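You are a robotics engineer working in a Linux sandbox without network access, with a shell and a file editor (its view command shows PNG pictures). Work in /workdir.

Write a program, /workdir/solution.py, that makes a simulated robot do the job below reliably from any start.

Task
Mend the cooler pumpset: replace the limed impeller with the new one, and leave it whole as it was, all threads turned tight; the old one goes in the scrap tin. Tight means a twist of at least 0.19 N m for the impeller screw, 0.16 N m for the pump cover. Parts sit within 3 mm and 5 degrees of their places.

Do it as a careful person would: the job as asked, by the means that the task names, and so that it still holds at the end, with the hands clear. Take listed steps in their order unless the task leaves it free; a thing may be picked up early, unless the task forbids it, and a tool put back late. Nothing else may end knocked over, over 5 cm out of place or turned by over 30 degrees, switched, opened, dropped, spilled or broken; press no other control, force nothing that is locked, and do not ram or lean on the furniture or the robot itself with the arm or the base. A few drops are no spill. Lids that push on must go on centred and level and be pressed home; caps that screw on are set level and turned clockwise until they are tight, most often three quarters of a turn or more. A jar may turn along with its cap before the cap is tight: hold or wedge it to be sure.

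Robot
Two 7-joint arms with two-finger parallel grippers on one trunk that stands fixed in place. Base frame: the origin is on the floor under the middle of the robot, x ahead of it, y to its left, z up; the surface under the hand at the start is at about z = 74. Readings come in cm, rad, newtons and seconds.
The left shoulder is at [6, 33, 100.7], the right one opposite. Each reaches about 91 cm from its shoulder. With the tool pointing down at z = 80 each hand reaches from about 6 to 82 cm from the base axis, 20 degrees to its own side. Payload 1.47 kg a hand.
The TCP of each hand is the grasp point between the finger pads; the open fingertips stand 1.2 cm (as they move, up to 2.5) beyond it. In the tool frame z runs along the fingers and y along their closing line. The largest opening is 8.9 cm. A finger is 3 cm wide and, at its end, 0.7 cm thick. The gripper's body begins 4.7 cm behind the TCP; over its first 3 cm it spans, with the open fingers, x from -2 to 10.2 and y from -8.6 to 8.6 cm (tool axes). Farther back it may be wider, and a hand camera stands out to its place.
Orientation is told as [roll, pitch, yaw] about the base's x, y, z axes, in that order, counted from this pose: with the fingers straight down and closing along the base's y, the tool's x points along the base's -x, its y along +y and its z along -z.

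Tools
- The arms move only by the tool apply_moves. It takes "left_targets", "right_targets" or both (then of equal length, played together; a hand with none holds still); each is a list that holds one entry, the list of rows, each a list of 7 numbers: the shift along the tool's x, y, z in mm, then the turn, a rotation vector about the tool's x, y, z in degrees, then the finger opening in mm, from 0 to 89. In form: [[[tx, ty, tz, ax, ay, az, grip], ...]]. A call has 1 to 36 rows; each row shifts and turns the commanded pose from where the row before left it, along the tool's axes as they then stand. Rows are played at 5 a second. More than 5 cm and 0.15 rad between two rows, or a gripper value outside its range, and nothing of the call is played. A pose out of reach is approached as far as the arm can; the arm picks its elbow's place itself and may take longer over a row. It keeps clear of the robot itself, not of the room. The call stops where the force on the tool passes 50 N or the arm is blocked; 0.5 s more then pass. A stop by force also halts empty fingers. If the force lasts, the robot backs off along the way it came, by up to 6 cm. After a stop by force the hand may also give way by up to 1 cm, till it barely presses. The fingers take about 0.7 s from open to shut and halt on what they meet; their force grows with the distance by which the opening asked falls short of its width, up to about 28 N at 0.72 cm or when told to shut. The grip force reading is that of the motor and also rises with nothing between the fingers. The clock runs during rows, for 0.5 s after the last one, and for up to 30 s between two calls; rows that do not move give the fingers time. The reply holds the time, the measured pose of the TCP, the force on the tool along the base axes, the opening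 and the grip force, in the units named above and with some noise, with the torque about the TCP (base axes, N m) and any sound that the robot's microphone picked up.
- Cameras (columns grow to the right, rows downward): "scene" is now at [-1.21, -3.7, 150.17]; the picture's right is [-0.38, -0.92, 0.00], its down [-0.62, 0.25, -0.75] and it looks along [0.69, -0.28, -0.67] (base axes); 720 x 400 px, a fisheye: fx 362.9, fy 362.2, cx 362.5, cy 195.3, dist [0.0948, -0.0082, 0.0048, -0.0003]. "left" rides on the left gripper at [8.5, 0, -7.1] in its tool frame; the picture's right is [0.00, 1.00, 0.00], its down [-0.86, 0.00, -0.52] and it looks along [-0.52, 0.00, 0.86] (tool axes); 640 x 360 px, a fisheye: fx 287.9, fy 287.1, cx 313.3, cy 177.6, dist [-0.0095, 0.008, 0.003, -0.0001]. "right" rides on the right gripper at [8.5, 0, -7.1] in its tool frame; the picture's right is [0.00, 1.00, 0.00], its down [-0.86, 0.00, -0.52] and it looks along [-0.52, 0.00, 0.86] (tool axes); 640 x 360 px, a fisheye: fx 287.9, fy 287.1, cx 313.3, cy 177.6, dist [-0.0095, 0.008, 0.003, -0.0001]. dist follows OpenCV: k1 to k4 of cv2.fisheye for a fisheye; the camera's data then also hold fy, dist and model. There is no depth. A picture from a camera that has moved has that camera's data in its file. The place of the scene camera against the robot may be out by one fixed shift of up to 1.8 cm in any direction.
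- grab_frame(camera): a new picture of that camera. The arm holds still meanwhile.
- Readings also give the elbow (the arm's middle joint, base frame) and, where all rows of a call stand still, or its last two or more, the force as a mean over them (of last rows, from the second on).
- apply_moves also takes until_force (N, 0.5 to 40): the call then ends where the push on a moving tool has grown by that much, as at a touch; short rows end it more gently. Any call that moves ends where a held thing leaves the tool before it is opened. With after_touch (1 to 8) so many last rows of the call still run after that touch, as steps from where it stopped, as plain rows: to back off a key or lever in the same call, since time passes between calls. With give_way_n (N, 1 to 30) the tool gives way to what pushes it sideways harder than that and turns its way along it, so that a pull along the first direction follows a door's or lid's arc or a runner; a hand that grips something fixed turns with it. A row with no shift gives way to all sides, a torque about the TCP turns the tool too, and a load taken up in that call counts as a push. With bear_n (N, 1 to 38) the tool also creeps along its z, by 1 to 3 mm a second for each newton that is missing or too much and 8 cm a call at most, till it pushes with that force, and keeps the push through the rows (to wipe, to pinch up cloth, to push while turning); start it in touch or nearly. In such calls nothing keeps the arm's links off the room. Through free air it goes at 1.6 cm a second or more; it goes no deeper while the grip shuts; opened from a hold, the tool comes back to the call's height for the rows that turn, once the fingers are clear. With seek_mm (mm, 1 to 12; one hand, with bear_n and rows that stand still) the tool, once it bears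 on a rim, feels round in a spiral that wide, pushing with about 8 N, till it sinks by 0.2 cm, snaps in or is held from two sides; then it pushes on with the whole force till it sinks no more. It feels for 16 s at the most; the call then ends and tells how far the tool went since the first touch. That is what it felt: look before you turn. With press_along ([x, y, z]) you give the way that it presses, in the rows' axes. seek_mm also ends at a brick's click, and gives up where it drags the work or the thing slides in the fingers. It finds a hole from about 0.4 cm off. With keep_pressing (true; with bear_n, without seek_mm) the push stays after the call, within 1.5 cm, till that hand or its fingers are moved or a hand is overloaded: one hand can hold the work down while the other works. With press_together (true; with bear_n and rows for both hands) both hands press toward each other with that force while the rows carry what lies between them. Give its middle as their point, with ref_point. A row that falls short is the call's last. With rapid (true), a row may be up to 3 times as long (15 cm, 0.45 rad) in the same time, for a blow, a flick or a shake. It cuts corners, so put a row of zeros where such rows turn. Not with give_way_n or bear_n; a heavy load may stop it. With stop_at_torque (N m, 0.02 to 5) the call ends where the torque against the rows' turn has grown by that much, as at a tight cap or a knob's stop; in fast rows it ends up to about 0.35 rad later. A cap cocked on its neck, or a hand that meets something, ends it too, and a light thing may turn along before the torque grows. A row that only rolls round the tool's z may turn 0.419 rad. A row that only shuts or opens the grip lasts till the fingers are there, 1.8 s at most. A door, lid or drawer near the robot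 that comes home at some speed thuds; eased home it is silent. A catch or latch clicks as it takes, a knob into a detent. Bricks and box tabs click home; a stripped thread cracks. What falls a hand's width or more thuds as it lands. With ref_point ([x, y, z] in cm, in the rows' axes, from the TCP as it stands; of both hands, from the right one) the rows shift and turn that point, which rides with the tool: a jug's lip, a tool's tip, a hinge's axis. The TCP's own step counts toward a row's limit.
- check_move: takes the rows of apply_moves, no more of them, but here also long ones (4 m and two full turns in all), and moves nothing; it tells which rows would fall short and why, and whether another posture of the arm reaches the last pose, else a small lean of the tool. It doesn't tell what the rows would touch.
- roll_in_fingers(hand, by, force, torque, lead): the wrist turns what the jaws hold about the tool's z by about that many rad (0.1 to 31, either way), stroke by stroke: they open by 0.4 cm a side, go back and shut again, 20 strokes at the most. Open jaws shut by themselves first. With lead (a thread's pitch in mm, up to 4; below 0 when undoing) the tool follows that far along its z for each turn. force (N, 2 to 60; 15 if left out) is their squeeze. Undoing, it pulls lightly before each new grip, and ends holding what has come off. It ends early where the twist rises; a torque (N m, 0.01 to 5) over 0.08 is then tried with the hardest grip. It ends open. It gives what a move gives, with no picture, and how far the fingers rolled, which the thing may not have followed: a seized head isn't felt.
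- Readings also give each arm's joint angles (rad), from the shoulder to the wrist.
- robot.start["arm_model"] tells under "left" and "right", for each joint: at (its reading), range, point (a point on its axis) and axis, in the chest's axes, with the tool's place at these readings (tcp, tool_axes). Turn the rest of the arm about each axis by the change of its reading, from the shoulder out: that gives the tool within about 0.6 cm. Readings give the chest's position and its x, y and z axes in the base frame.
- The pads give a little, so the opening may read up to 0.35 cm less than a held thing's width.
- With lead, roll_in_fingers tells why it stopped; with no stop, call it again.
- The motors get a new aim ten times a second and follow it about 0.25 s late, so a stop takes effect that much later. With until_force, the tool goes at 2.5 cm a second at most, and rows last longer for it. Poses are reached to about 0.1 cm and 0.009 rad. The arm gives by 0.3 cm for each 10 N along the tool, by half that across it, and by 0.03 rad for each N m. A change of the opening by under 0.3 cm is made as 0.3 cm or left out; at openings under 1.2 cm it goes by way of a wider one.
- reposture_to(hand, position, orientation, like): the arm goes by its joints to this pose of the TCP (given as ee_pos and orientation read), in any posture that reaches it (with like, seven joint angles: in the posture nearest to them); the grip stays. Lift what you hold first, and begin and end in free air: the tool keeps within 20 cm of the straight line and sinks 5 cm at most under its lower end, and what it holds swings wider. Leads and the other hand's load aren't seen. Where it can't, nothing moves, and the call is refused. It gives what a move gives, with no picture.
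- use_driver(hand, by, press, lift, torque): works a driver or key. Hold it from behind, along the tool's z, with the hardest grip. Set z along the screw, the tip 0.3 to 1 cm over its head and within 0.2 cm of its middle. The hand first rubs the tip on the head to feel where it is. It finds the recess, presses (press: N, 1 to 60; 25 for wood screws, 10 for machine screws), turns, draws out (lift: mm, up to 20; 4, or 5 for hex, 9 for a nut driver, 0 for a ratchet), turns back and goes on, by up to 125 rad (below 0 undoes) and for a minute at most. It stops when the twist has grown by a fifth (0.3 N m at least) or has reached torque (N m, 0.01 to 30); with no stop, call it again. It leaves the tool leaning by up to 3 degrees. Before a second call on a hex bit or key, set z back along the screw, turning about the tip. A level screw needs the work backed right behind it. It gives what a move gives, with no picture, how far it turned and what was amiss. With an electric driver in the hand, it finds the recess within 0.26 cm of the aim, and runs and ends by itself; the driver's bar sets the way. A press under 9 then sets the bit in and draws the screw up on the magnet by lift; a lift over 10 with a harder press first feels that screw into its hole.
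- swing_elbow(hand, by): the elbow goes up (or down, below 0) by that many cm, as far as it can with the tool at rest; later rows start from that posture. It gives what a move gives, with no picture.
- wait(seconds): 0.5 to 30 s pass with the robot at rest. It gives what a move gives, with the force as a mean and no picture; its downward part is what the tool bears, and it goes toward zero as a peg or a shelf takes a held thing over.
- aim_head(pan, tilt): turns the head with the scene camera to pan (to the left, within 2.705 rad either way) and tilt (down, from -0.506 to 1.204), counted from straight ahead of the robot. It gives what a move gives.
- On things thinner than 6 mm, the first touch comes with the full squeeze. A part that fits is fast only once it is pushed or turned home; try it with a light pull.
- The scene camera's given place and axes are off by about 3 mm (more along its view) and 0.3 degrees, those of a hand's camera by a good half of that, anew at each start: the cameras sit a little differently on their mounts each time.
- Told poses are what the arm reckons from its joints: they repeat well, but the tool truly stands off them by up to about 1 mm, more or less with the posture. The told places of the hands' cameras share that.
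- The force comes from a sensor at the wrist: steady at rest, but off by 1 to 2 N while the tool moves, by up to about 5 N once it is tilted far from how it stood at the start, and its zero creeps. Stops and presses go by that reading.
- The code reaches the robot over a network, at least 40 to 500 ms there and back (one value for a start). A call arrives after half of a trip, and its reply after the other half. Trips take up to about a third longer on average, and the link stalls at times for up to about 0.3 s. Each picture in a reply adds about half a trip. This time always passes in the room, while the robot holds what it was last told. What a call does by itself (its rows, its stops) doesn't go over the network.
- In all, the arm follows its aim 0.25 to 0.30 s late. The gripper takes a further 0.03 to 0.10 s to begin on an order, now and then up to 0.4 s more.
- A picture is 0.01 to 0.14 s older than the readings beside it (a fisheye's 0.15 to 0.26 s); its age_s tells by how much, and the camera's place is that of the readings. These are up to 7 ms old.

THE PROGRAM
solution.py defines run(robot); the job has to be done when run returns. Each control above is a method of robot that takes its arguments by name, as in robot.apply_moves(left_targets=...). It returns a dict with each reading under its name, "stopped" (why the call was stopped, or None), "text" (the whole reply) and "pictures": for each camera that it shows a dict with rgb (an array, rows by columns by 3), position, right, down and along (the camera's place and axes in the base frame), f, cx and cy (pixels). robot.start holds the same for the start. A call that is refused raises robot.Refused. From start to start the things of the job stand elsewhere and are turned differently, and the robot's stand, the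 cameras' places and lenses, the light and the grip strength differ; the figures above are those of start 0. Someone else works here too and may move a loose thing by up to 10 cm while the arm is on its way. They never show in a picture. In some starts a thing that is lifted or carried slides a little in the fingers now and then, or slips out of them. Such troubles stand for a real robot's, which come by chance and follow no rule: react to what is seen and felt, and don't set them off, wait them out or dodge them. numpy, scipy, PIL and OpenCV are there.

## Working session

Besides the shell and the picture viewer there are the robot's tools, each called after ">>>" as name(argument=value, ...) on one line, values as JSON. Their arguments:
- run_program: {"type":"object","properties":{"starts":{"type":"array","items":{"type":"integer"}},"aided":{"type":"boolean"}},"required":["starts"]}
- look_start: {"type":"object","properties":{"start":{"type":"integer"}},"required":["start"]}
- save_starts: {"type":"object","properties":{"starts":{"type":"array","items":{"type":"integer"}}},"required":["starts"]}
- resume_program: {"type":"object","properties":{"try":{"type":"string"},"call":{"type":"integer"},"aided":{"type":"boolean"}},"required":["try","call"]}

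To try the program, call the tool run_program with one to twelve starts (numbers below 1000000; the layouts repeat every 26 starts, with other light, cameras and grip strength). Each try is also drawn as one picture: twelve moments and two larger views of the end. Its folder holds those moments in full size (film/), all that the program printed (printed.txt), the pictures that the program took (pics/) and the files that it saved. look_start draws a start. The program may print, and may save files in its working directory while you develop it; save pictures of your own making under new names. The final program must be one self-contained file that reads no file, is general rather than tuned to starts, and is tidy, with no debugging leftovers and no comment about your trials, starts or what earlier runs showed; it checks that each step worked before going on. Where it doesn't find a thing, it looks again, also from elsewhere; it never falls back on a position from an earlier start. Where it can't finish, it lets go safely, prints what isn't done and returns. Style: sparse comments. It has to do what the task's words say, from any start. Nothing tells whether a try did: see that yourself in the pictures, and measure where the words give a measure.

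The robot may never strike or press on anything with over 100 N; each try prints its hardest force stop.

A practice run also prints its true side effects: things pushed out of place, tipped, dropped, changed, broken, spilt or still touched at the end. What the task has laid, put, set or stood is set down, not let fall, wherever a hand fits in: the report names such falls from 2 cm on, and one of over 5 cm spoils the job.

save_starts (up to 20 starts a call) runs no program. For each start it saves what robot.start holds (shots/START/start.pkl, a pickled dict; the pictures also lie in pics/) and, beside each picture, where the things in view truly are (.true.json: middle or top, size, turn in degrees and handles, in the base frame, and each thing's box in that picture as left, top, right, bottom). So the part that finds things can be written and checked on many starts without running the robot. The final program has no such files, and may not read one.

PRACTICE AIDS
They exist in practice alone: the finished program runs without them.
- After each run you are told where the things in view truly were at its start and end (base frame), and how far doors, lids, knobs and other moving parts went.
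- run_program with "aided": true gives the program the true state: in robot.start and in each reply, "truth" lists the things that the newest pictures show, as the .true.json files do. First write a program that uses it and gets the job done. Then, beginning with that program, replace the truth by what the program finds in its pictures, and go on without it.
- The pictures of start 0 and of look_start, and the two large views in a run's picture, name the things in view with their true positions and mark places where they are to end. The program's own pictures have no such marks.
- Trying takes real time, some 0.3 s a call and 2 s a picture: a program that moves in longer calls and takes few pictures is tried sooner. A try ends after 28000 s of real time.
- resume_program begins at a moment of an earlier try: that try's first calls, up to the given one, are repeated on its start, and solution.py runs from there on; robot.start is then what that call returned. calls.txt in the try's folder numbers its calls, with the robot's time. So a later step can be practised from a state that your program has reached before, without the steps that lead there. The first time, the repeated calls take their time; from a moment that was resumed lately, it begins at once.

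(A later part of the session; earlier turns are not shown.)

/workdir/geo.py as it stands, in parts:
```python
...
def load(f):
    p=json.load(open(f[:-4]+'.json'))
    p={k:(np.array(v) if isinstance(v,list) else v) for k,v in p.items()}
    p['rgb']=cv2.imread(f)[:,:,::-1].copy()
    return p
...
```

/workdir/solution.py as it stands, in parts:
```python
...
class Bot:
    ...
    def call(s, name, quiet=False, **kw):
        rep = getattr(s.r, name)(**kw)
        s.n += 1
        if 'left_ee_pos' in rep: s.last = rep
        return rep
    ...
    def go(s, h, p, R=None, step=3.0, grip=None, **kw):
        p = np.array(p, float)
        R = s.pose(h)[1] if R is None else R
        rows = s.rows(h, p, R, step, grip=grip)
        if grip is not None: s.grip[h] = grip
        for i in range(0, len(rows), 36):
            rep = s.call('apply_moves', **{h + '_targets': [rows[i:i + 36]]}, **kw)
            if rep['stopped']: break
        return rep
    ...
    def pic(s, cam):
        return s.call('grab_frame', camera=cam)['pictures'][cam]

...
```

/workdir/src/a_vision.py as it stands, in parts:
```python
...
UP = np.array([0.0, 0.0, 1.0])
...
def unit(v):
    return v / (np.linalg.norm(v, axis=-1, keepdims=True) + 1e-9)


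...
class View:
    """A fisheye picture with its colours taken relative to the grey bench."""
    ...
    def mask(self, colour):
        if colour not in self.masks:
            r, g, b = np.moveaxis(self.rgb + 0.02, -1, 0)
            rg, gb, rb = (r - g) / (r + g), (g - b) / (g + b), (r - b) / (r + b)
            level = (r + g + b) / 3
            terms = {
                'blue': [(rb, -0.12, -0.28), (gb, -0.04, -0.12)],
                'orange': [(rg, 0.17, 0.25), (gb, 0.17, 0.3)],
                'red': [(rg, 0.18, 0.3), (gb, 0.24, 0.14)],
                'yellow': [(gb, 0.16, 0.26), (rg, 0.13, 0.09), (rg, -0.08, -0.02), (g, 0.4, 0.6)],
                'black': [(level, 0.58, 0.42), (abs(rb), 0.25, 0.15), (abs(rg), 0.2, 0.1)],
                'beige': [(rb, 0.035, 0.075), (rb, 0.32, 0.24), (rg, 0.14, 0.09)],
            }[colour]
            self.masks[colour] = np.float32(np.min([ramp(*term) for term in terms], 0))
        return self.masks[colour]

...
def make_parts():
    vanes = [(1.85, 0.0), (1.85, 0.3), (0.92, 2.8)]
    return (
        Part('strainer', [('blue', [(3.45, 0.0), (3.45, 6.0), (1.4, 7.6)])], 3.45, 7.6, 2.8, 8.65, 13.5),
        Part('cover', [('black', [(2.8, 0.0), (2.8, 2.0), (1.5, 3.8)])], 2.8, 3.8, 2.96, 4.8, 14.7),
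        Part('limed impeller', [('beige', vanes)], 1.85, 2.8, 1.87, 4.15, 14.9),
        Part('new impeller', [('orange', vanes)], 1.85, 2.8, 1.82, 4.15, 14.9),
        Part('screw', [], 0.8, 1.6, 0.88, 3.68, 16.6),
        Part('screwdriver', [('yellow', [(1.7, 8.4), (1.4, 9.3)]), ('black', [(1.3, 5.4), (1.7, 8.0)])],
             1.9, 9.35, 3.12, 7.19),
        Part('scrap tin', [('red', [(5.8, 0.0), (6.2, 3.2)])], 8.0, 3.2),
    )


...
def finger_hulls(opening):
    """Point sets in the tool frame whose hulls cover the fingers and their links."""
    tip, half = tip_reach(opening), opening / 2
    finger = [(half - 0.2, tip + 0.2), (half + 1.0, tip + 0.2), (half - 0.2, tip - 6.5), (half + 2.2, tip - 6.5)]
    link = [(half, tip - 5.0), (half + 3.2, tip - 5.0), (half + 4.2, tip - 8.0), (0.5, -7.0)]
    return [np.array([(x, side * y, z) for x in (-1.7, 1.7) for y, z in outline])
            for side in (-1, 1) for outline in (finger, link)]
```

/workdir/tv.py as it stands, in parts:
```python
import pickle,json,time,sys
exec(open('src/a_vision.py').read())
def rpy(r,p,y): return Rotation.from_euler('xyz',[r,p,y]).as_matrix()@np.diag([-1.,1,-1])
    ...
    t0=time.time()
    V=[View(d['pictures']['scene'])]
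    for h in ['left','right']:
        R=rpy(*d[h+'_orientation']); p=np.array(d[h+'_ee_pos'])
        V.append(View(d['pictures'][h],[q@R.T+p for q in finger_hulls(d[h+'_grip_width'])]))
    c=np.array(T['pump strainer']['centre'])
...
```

View /workdir/v/b.png

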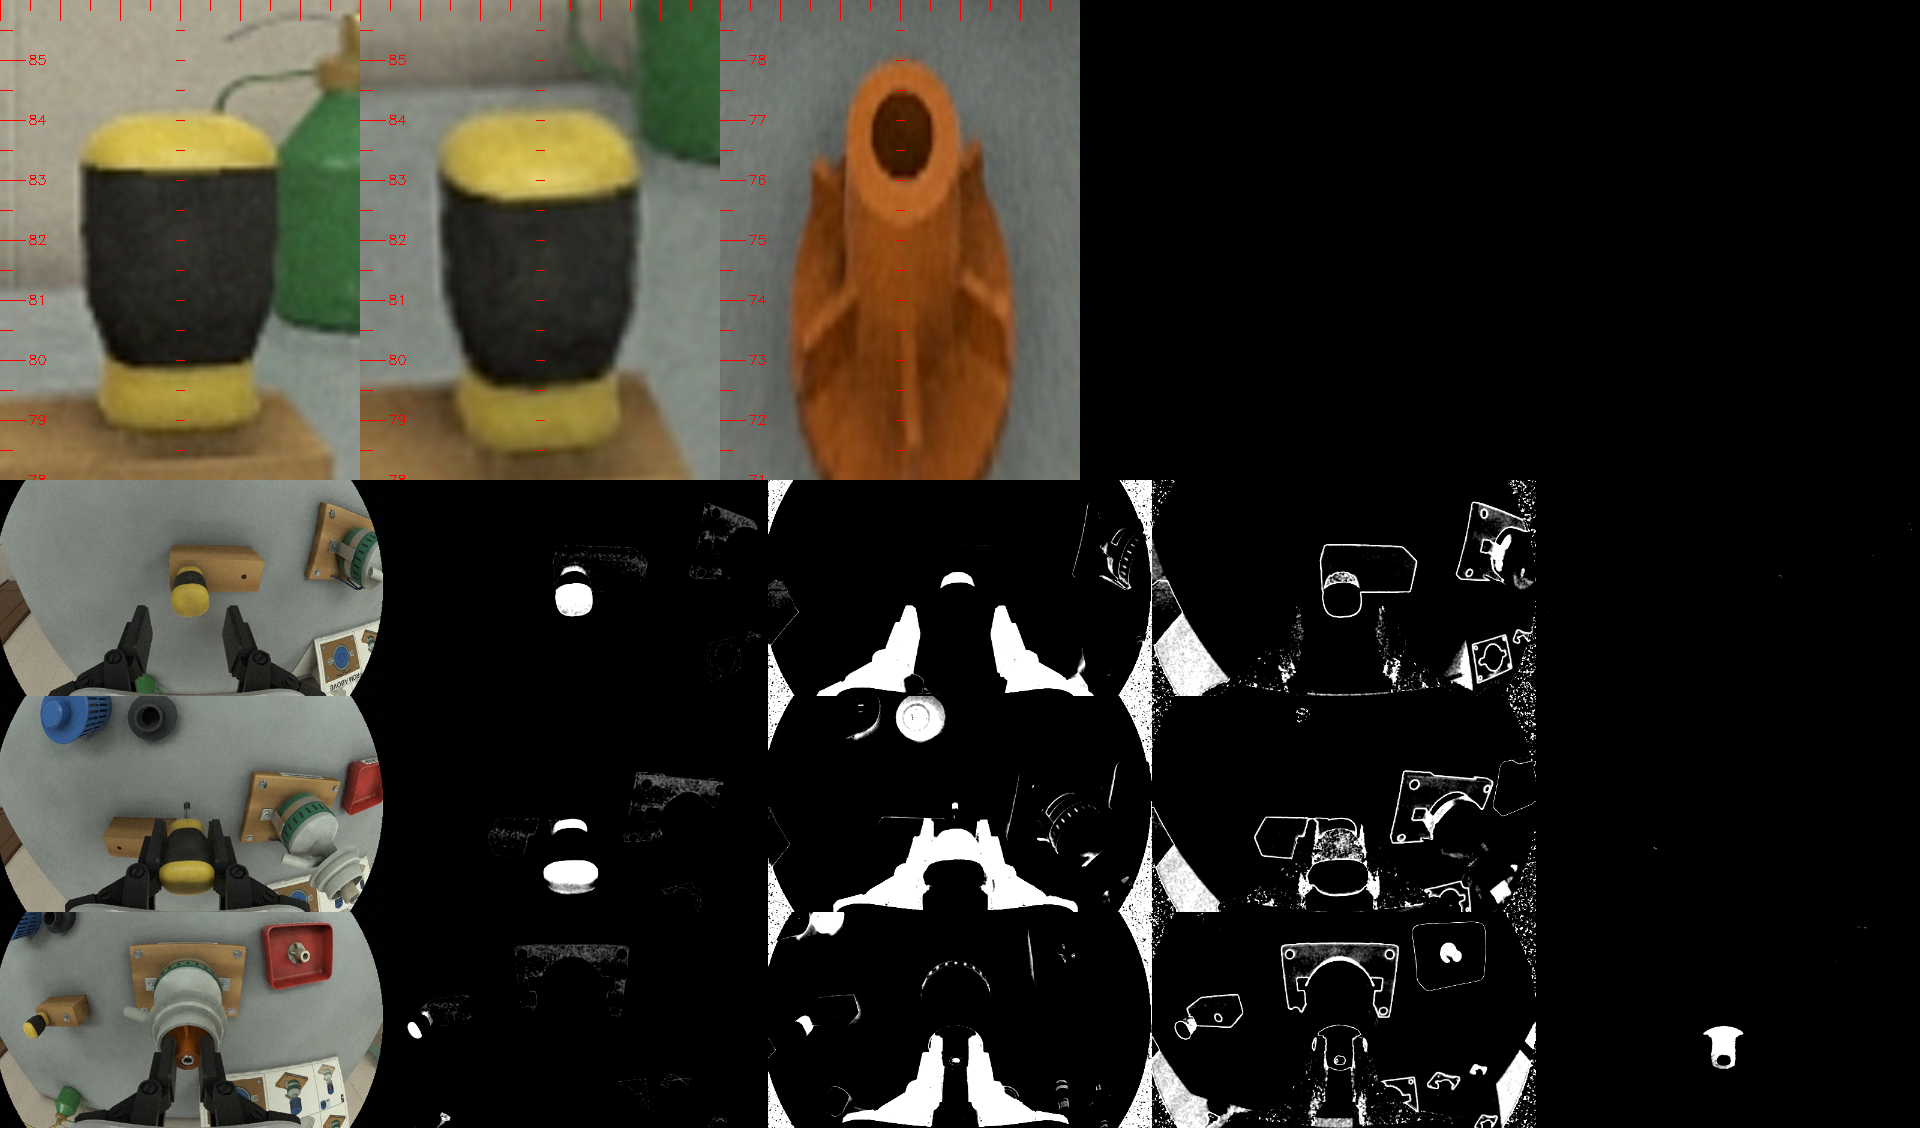

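View /workdir/v/a.png

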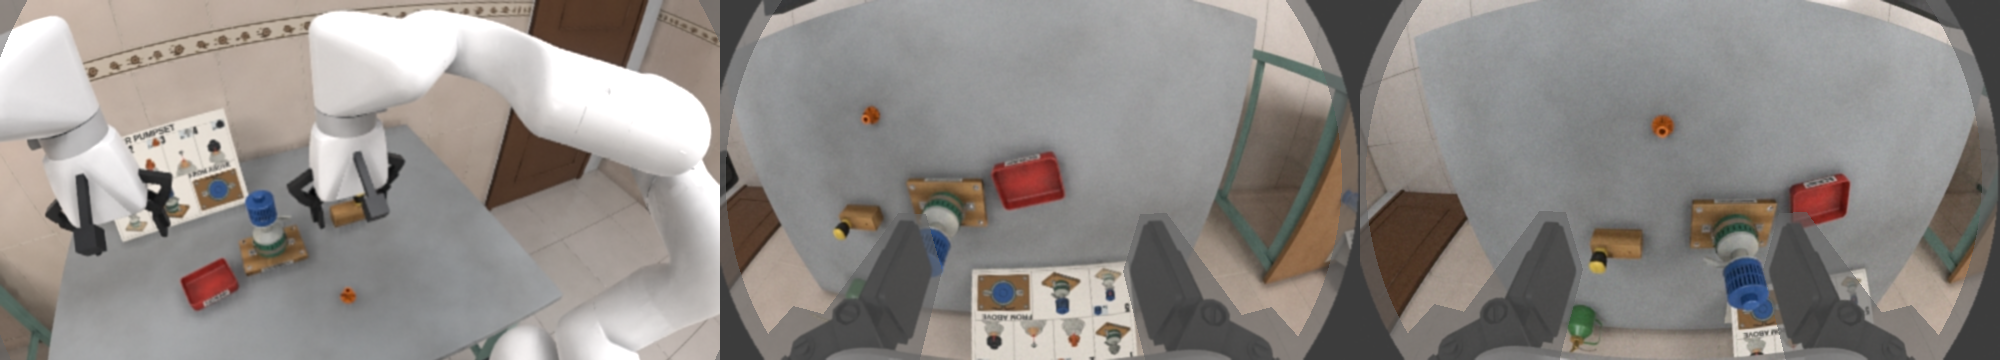

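```bash
cd /workdir && python3 - <<'EOF'
s=open('src/a_vision.py').read()
s=s.replace("""[('yellow', [(1.7, 8.4), (1.4, 9.3)]), ('black', [(1.3, 5.4), (1.7, 8.0)])],
             1.9, 9.35""","""[('yellow', [(1.7, 8.5), (1.2, 9.3)])], 1.9, 9.35""")
s=s.replace("'yellow': [(gb, 0.16, 0.26), (rg, 0.13, 0.09)","'yellow': [(gb, 0.2, 0.3), (rg, 0.13, 0.09)")
open('src/a_vision.py','w').write(s)
EOF
python3 tv.py | awk '{print $1,$12,$13,$14,$15,$16}' | column -c 200
cat > src/b_arm.py <<'EOF'


class Trouble(Exception):
    pass


@dataclass
class Pose:
    """TCP place, turn about the vertical (not wrapped) and a level rotation vector that tilts the tool."""
    p: np.ndarray
    yaw: float
    tilt: np.ndarray = field(default_factory=lambda: np.zeros(3))

    @property
    def axes(self):
        turn = Rotation.from_rotvec(self.tilt, degrees=True) * Rotation.from_euler('z', self.yaw, degrees=True)
        return turn.as_matrix() * [-1, 1, -1]

    def beyond(self, length):
        return self.p + length * self.axes[:, 2]

    def placing(self, length, point):
        """The same attitude, with the point so far beyond the TCP."""
        return replace(self, p=point - length * self.axes[:, 2])

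    def raised(self, height):
        return replace(self, p=self.p + height * UP)

    def toward(self, other, share):
        return Pose(*(a + share * (b - a) for a, b in zip(vars(self).values(), vars(other).values())))

    def to_base(self, points):
        return points @ self.axes.T + self.p


class Link:
    """The robot, with its latest readings."""

    def __init__(self, robot):
        self.robot, self.last = robot, robot.start

    def call(self, name, **arguments):
        try:
            reply = getattr(self.robot, name)(**arguments)
        except self.robot.Refused as refusal:
            raise Trouble(f'{name} was refused: {refusal}')
        if 'left_ee_pos' in reply:
            self.last = reply
        return reply

    def picture(self, camera):
        return self.call('grab_frame', camera=camera)['pictures'][camera]


class Arm:
    REACH = 64.4

    def __init__(self, link, name):
        self.link, self.name = link, name
        self.side = 1 if name == 'left' else -1
        self.shoulder = np.array([6.0, 33.0 * self.side, 100.7])
        self.opening = min(self.width, 8.9)
        self.load = None
        self.hang = 2.5

    def read(self, key):
        return np.array(self.link.last[f'{self.name}_{key}'], float)

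    @property
    def width(self):
        return float(self.read('grip_width'))

    @property
    def z(self):
        return float(self.read('ee_pos')[2])

    @property
    def pose(self):
        p = self.read('ee_pos')
        turn = Rotation.from_euler('xyz', self.read('orientation'))
        axis = np.cross(UP, turn.apply(UP))
        tilt = unit(axis) * np.degrees(np.arccos(np.clip(turn.apply(UP)[2], -1, 1)))
        yaw = (Rotation.from_rotvec(-tilt, degrees=True) * turn).as_rotvec(degrees=True)[2]
        rough = self.bearing(p) + self.side * np.degrees(self.read('joint angles')[6] + 2.9)
        return Pose(p, yaw + 360 * round((rough - yaw) / 360), tilt)

    def bearing(self, p):
        return float(np.degrees(np.arctan2(p[1] - self.shoulder[1], p[0] - self.shoulder[0])))

    def yaws(self, p):
        """The lowest and highest yaw that the last joint allows at this place."""
        return sorted(self.bearing(p) + self.side * spin for spin in (15, 315))

    def stretch(self, pose):
        """Distance from the shoulder to the wrist."""
        flange, axis = pose.beyond(-24.7), pose.axes[:, 2]
        back = self.shoulder - flange
        return float(np.linalg.norm(back - 7.6 * unit(back - axis * (back @ axis))))

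    def within_reach(self, pose, reach=REACH):
        """The pose, leaned about the lowest point of hand and load as far as the reach demands."""
        bearing = np.radians(self.bearing(pose.p))
        outward = np.array([np.sin(bearing), -np.cos(bearing), 0])
        for lean in np.arange(0, 40, 0.5):
            leaned = replace(pose, tilt=pose.tilt + lean * outward).placing(self.hang, pose.beyond(self.hang))
            if self.stretch(leaned) <= reach:
                return leaned
        raise Trouble(f'a place is out of reach of the {self.name} arm')

    def row(self, x=0.0, y=0.0, z=0.0, turn=(0, 0, 0)):
        return [float(v) for v in (10 * x, 10 * y, 10 * z, *turn, 10 * self.opening)]

    def roll_rows(self, angle, sink=0.0, step=23.5):
        """Rows that turn clockwise about the tool's axis while it advances."""
        count = int(np.ceil(abs(angle) / step))
        return [self.row(z=sink / count, turn=(0, 0, angle / count)) for _ in range(count)]

    def path_rows(self, start, goals, step):
        rows = []
        for goal in goals:
            turn = abs(goal.yaw - start.yaw) + np.linalg.norm(goal.tilt - start.tilt)
            count = int(np.ceil(max(np.linalg.norm(goal.p - start.p) / step, turn / 8.0, 1)))
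            poses = [start.toward(goal, i / count) for i in range(count + 1)]
            for a, b in zip(poses, poses[1:]):
                turn = Rotation.from_matrix(a.axes.T @ b.axes).as_rotvec(degrees=True)
                rows.append(self.row(*(b.p - a.p) @ a.axes, turn))
            start = goal
        return rows

    def play(self, rows, **options):
        """Plays the rows; returns whether one of the stops that were asked for ended them."""
        for first in range(0, len(rows), 36):
            reply = self.link.call('apply_moves', **{f'{self.name}_targets': [rows[first:first + 36]]}, **options)
            self.check_load()
            if reply['stopped']:
                if not options:
                    raise Trouble(f'the {self.name} arm {reply["stopped"]}')
                return True
        return False

    def check_load(self):
        if self.load and self.width < 0.6 * self.load.width:
            part, self.load, self.hang = self.load, None, 2.5
            raise Trouble(f'the {part.name} slipped out of the fingers')

    def go(self, *goals, step=4.0, rest=0, **options):
        return self.play(self.path_rows(self.pose, goals, step) + [self.row()] * rest, **options)

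    def settle(self, goal):
        for _ in range(3):
            if np.linalg.norm(self.pose.p - goal.p) < 0.03:
                break
            self.go(goal, step=1.0, rest=1)

    def feel(self, goal, force, step):
        """Moves toward the goal; returns whether something was met on the way."""
        for _ in range(4):
            before = self.pose.p
            if not self.go(goal, step=step, until_force=force):
                return False
            if np.linalg.norm(self.pose.p - before) < 0.08:
                break
        return True

    def open(self, opening):
        self.opening, self.load, self.hang = opening, None, 2.5
        self.play([self.row()])

    def shut_on(self, width):
        self.opening = 0.0
        self.play([self.row()])
        return abs(self.width - width) < 0.25

    def view(self):
        pose = self.pose
        hidden = [pose.to_base(points) for points in finger_hulls(self.width)]
        return View(self.link.picture(self.name), hidden)
EOF
grep -h -o "stop stopped.*" runs/*/printed.txt | cut -c1-400 | sort | uniq -c | sort -rn | head; grep -h "snap" runs/*/printed.txt | cut -c1-500; sed -n '/^def run/,$p' runs/014_start0/solution.py; cut -c1-260 runs/014_start0/printed.txt
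```

```text
      3 stop stopped in row 18 (right hand): the force on the tool changed by as much as was asked; the commanded pose now lies on the row's line, as far along as the tool got
      3 stop stopped in row 13 (right hand): the force on the tool changed by as much as was asked; the commanded pose now lies on the row's line, as far along as the tool got
      2 stop stopped in row 21 (right hand): the force on the tool changed by as much as was asked; the commanded pose now lies on the row's line, as far along as the tool got
      2 stop stopped in row 19 (right hand): the force on the tool changed by as much as was asked; the commanded pose now lies on the row's line, as far along as the tool got
      2 stop stopped in row 10 (right hand): the force on the tool changed by as much as was asked; the commanded pose now lies on the row's line, as far along as the tool got
      1 stop stopped in row 9 (right hand): the force on the tool changed by as much as was asked; the commanded pose now lies on the row's line, as far along as the tool got
      1 stop stopped in row 28 (right hand): the force on the tool changed by as much as was asked; the commanded pose now lies on the row's line, as far along as the tool got
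      1 stop stopped in row 24 (right hand): the force on the tool changed by as much as was asked; the commanded pose now lies on the row's line, as far along as the tool got
      1 stop stopped in row 22 (right hand): the force on the tool changed by as much as was asked; the commanded pose now lies on the row's line, as far along as the tool got
      1 stop stopped in row 15 (right hand): the force on the tool changed by as much as was asked; the commanded pose now lies on the row's line, as far along as the tool got
   X ["right joints allow a turn about the tool's z of: [6.109, -0.175]", 'heard: snap'] {'heard': 'snap'}
def run(robot):
    b = Bot(robot)
    h='right'
    b.hand(h,50)
    b.go(h, [65, -5, 99], step=1); spin(b,h,-290); print(b.last['right_joint angles'])
    b.go(h, [50, -35, 99], down(0))
    b.go(h, [50, -35, 82.7], down(0)); b.hand(h,50); b.hand(h,0); b.show(h,'grip')
    b.go(h, [50, -35, 103], down(0))
    b.go(h, [65, -5, 103], down(0)); tr(b,h,['strainer'])
    b.go(h, [65, -5, 99], down(0), step=1)
    b.go(h, [65, -5, 95.5], down(0), step=0.1, until_force=3); b.show(h,'on'); tr(b,h,['strainer'])
    for i in range(12):
        r=b.call('apply_moves', right_targets=[[[0,0,1.0,0,0,0,0]]*1+[[0,0,0,0,0,0,0]]*2]); b.show(h,'push'); extra(r)
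    tr(b,h,['strainer'])
    for i in range(14):
        r=b.call('apply_moves', right_targets=[[[0,0,-1.0,0,0,0,0]]*1+[[0,0,0,0,0,0,0]]*2]); b.show(h,'pull')
    tr(b,h,['strainer'])
[0.169, 0.726, 0.497, 1.009, -0.323, 1.464, -2.255]
7 grip t 1017.8 [49.97, -35.17, 82.73] [-0.23 -0.11  0.  ] F [-0.7, 0.2, -0.5] T [-0.04, -0.07, 0.01] w 2.8 28.2 stop None
   T pump strainer [65.1, -5.0, 98.1] [6.9, 6.9, 7.6] -89.0 0 [94.3, 101.9]
12 on t 1031.8 [65.0, -4.97, 96.38] [0. 0. 0.] F [-0.5, 0.2, -0.4] T [-0.03, -0.07, 0.01] w 2.8 28.3 stop stopped in row 28 (right hand): the force on the tool changed by as much as was asked; the commanded pose now lies on the row's line, as far along as the 
   T pump strainer [65.0, -5.0, 91.4] [6.9, 6.9, 7.6] -89.0 0 [87.6, 95.2]
14 push t 1033.3 [65.01, -4.96, 96.37] [0. 0. 0.] F [-0.5, 0.3, 1.3] T [-0.06, -0.09, 0.02] w 2.8 27.8 stop None
   X ["right joints allow a turn about the tool's z of: [6.109, -0.175]"] {}
15 push t 1034.6 [65.01, -4.97, 96.37] [0. 0. 0.] F [-0.7, 0.1, 3.0] T [-0.05, -0.05, 0.01] w 2.8 27.4 stop None
   X ["right joints allow a turn about the tool's z of: [6.109, -0.175]"] {}
16 push t 1035.9 [65.02, -4.97, 96.37] [0. 0. 0.] F [-0.9, 0.2, 4.2] T [-0.08, -0.03, 0.01] w 2.8 27.7 stop None
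   X ["right joints allow a turn about the tool's z of: [6.109, -0.175]"] {}
17 push t 1037.2 [65.04, -4.97, 96.36] [ 0.   -0.11  0.  ] F [-1.3, -0.2, 5.4] T [-0.08, 0.0, 0.01] w 2.8 28.1 stop None
   X ["right joints allow a turn about the tool's z of: [6.109, -0.175]"] {}
18 push t 1038.4 [65.04, -4.97, 96.36] [ 0.   -0.11  0.  ] F [-1.7, -0.2, 6.7] T [-0.1, 0.04, 0.01] w 2.8 27.9 stop None
   X ["right joints allow a turn about the tool's z of: [6.109, -0.175]"] {}
19 push t 1039.7 [65.05, -4.97, 96.36] [ 0.   -0.11  0.  ] F [-2.2, -0.4, 8.0] T [-0.1, 0.06, 0.01] w 2.8 27.7 stop None
   X ["right joints allow a turn about the tool's z of: [6.109, -0.175]"] {}
20 push t 1041.0 [65.05, -4.98, 96.36] [ 0.   -0.11  0.  ] F [-2.5, -0.5, 9.3] T [-0.12, 0.09, 0.01] w 2.8 28.0 stop None
   X ["right joints allow a turn about the tool's z of: [6.109, -0.175]"] {}
21 push t 1042.2 [65.05, -4.97, 96.36] [ 0.   -0.11  0.  ] F [-3.1, -0.7, 10.6] T [-0.13, 0.09, 0.01] w 2.8 27.8 stop None
   X ["right joints allow a turn about the tool's z of: [6.109, -0.175]"] {}
22 push t 1043.5 [65.05, -4.97, 96.37] [ 0.   -0.17  0.  ] F [-3.5, -0.8, 11.8] T [-0.15, 0.1, 0.01] w 2.8 28.0 stop None
   X ["right joints allow a turn about the tool's z of: [6.109, -0.175]"] {}
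23 push t 1044.8 [65.03, -4.96, 96.37] [ 0.   -0.29  0.  ] F [-2.8, -1.2, 12.7] T [-0.15, 0.08, 0.02] w 2.8 28.0 stop None
   X ["right joints allow a turn about the tool's z of: [6.109, -0.175]"] {}
24 push t 1046.1 [65.06, -4.96, 96.36] [ 0.   -0.29  0.  ] F [-4.4, -1.4, 14.1] T [-0.16, 0.1, 0.02] w 2.8 27.8 stop None
   X ["right joints allow a turn about the tool's z of: [6.109, -0.175]"] {}
25 push t 1047.4 [65.05, -4.96, 96.36] [ 0.  -0.4  0. ] F [-4.0, -1.5, 15.3] T [-0.2, 0.09, 0.01] w 2.8 27.9 stop None
   X ["right joints allow a turn about the tool's z of: [6.109, -0.175]"] {}
   T pump strainer [65.1, -5.0, 91.4] [6.9, 6.9, 7.6] -89.0 0 [87.6, 95.2]
27 pull t 1048.9 [65.07, -4.96, 96.36] [ 0.   -0.29  0.  ] F [-4.6, -1.4, 14.2] T [-0.17, 0.09, 0.02] w 2.8 28.1 stop None
28 pull t 1050.2 [65.05, -4.96, 96.36] [ 0.  -0.4  0. ] F [-3.5, -1.3, 12.7] T [-0.17, 0.02, 0.01] w 2.8 28.0 stop None
29 pull t 1051.4 [65.04, -4.95, 96.36] [ 0.  -0.4  0. ] F [-2.9, -1.4, 11.4] T [-0.15, -0.02, 0.02] w 2.8 27.8 stop None
30 pull t 1052.7 [65.07, -4.96, 96.37] [ 0.   -0.29  0.  ] F [-3.5, -1.1, 10.4] T [-0.13, 0.0, 0.01] w 2.8 28.1 stop None
31 pull t 1054.0 [65.05, -4.95, 96.37] [ 0.  -0.4  0. ] F [-2.4, -1.0, 9.0] T [-0.13, -0.07, 0.01] w 2.8 27.9 stop None
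32 pull t 1055.3 [65.07, -4.96, 96.37] [ 0.   -0.17  0.  ] F [-2.8, -0.8, 8.0] T [-0.09, -0.05, 0.01] w 2.8 27.7 stop None
33 pull t 1056.5 [65.05, -4.95, 96.37] [ 0.   -0.29  0.  ] F [-1.6, -0.7, 6.4] T [-0.1, -0.12, 0.01] w 2.8 28.1 stop None
34 pull t 1057.8 [65.06, -4.96, 96.37] [ 0.   -0.17  0.  ] F [-1.9, -0.3, 5.4] T [-0.08, -0.07, 0.01] w 2.8 27.3 stop None
35 pull t 1059.1 [65.04, -4.95, 96.37] [ 0.   -0.29  0.  ] F [-0.7, -0.5, 3.9] T [-0.06, -0.13, 0.01] w 2.8 27.8 stop None
36 pull t 1060.4 [65.05, -4.95, 96.38] [ 0.   -0.11  0.  ] F [-1.0, -0.1, 2.9] T [-0.05, -0.11, 0.01] w 2.8 28.4 stop None
37 pull t 1061.6 [65.06, -4.96, 96.38] [ 0.   -0.11  0.  ] F [-0.7, 0.1, 1.9] T [-0.02, -0.1, 0.01] w 2.8 28.2 stop None
38 pull t 1062.9 [65.0, -4.96, 96.39] [0. 0. 0.] F [-0.1, 0.1, -0.2] T [-0.04, -0.08, 0.01] w 2.8 28.0 stop None
39 pull t 1064.2 [65.02, -4.95, 96.47] [0.   0.11 0.  ] F [-0.3, 0.1, -1.3] T [-0.05, -0.06, 0.01] w 2.8 27.7 stop None
40 pull t 1065.5 [65.02, -4.96, 96.55] [0.   0.11 0.  ] F [-0.4, 0.1, -1.2] T [-0.03, -0.04, 0.01] w 2.8 28.1 stop None
   T pump strainer [65.0, -4.9, 91.6] [6.9, 6.9, 7.6] -89.0 0 [87.8, 95.4]bash: column: command not found
```

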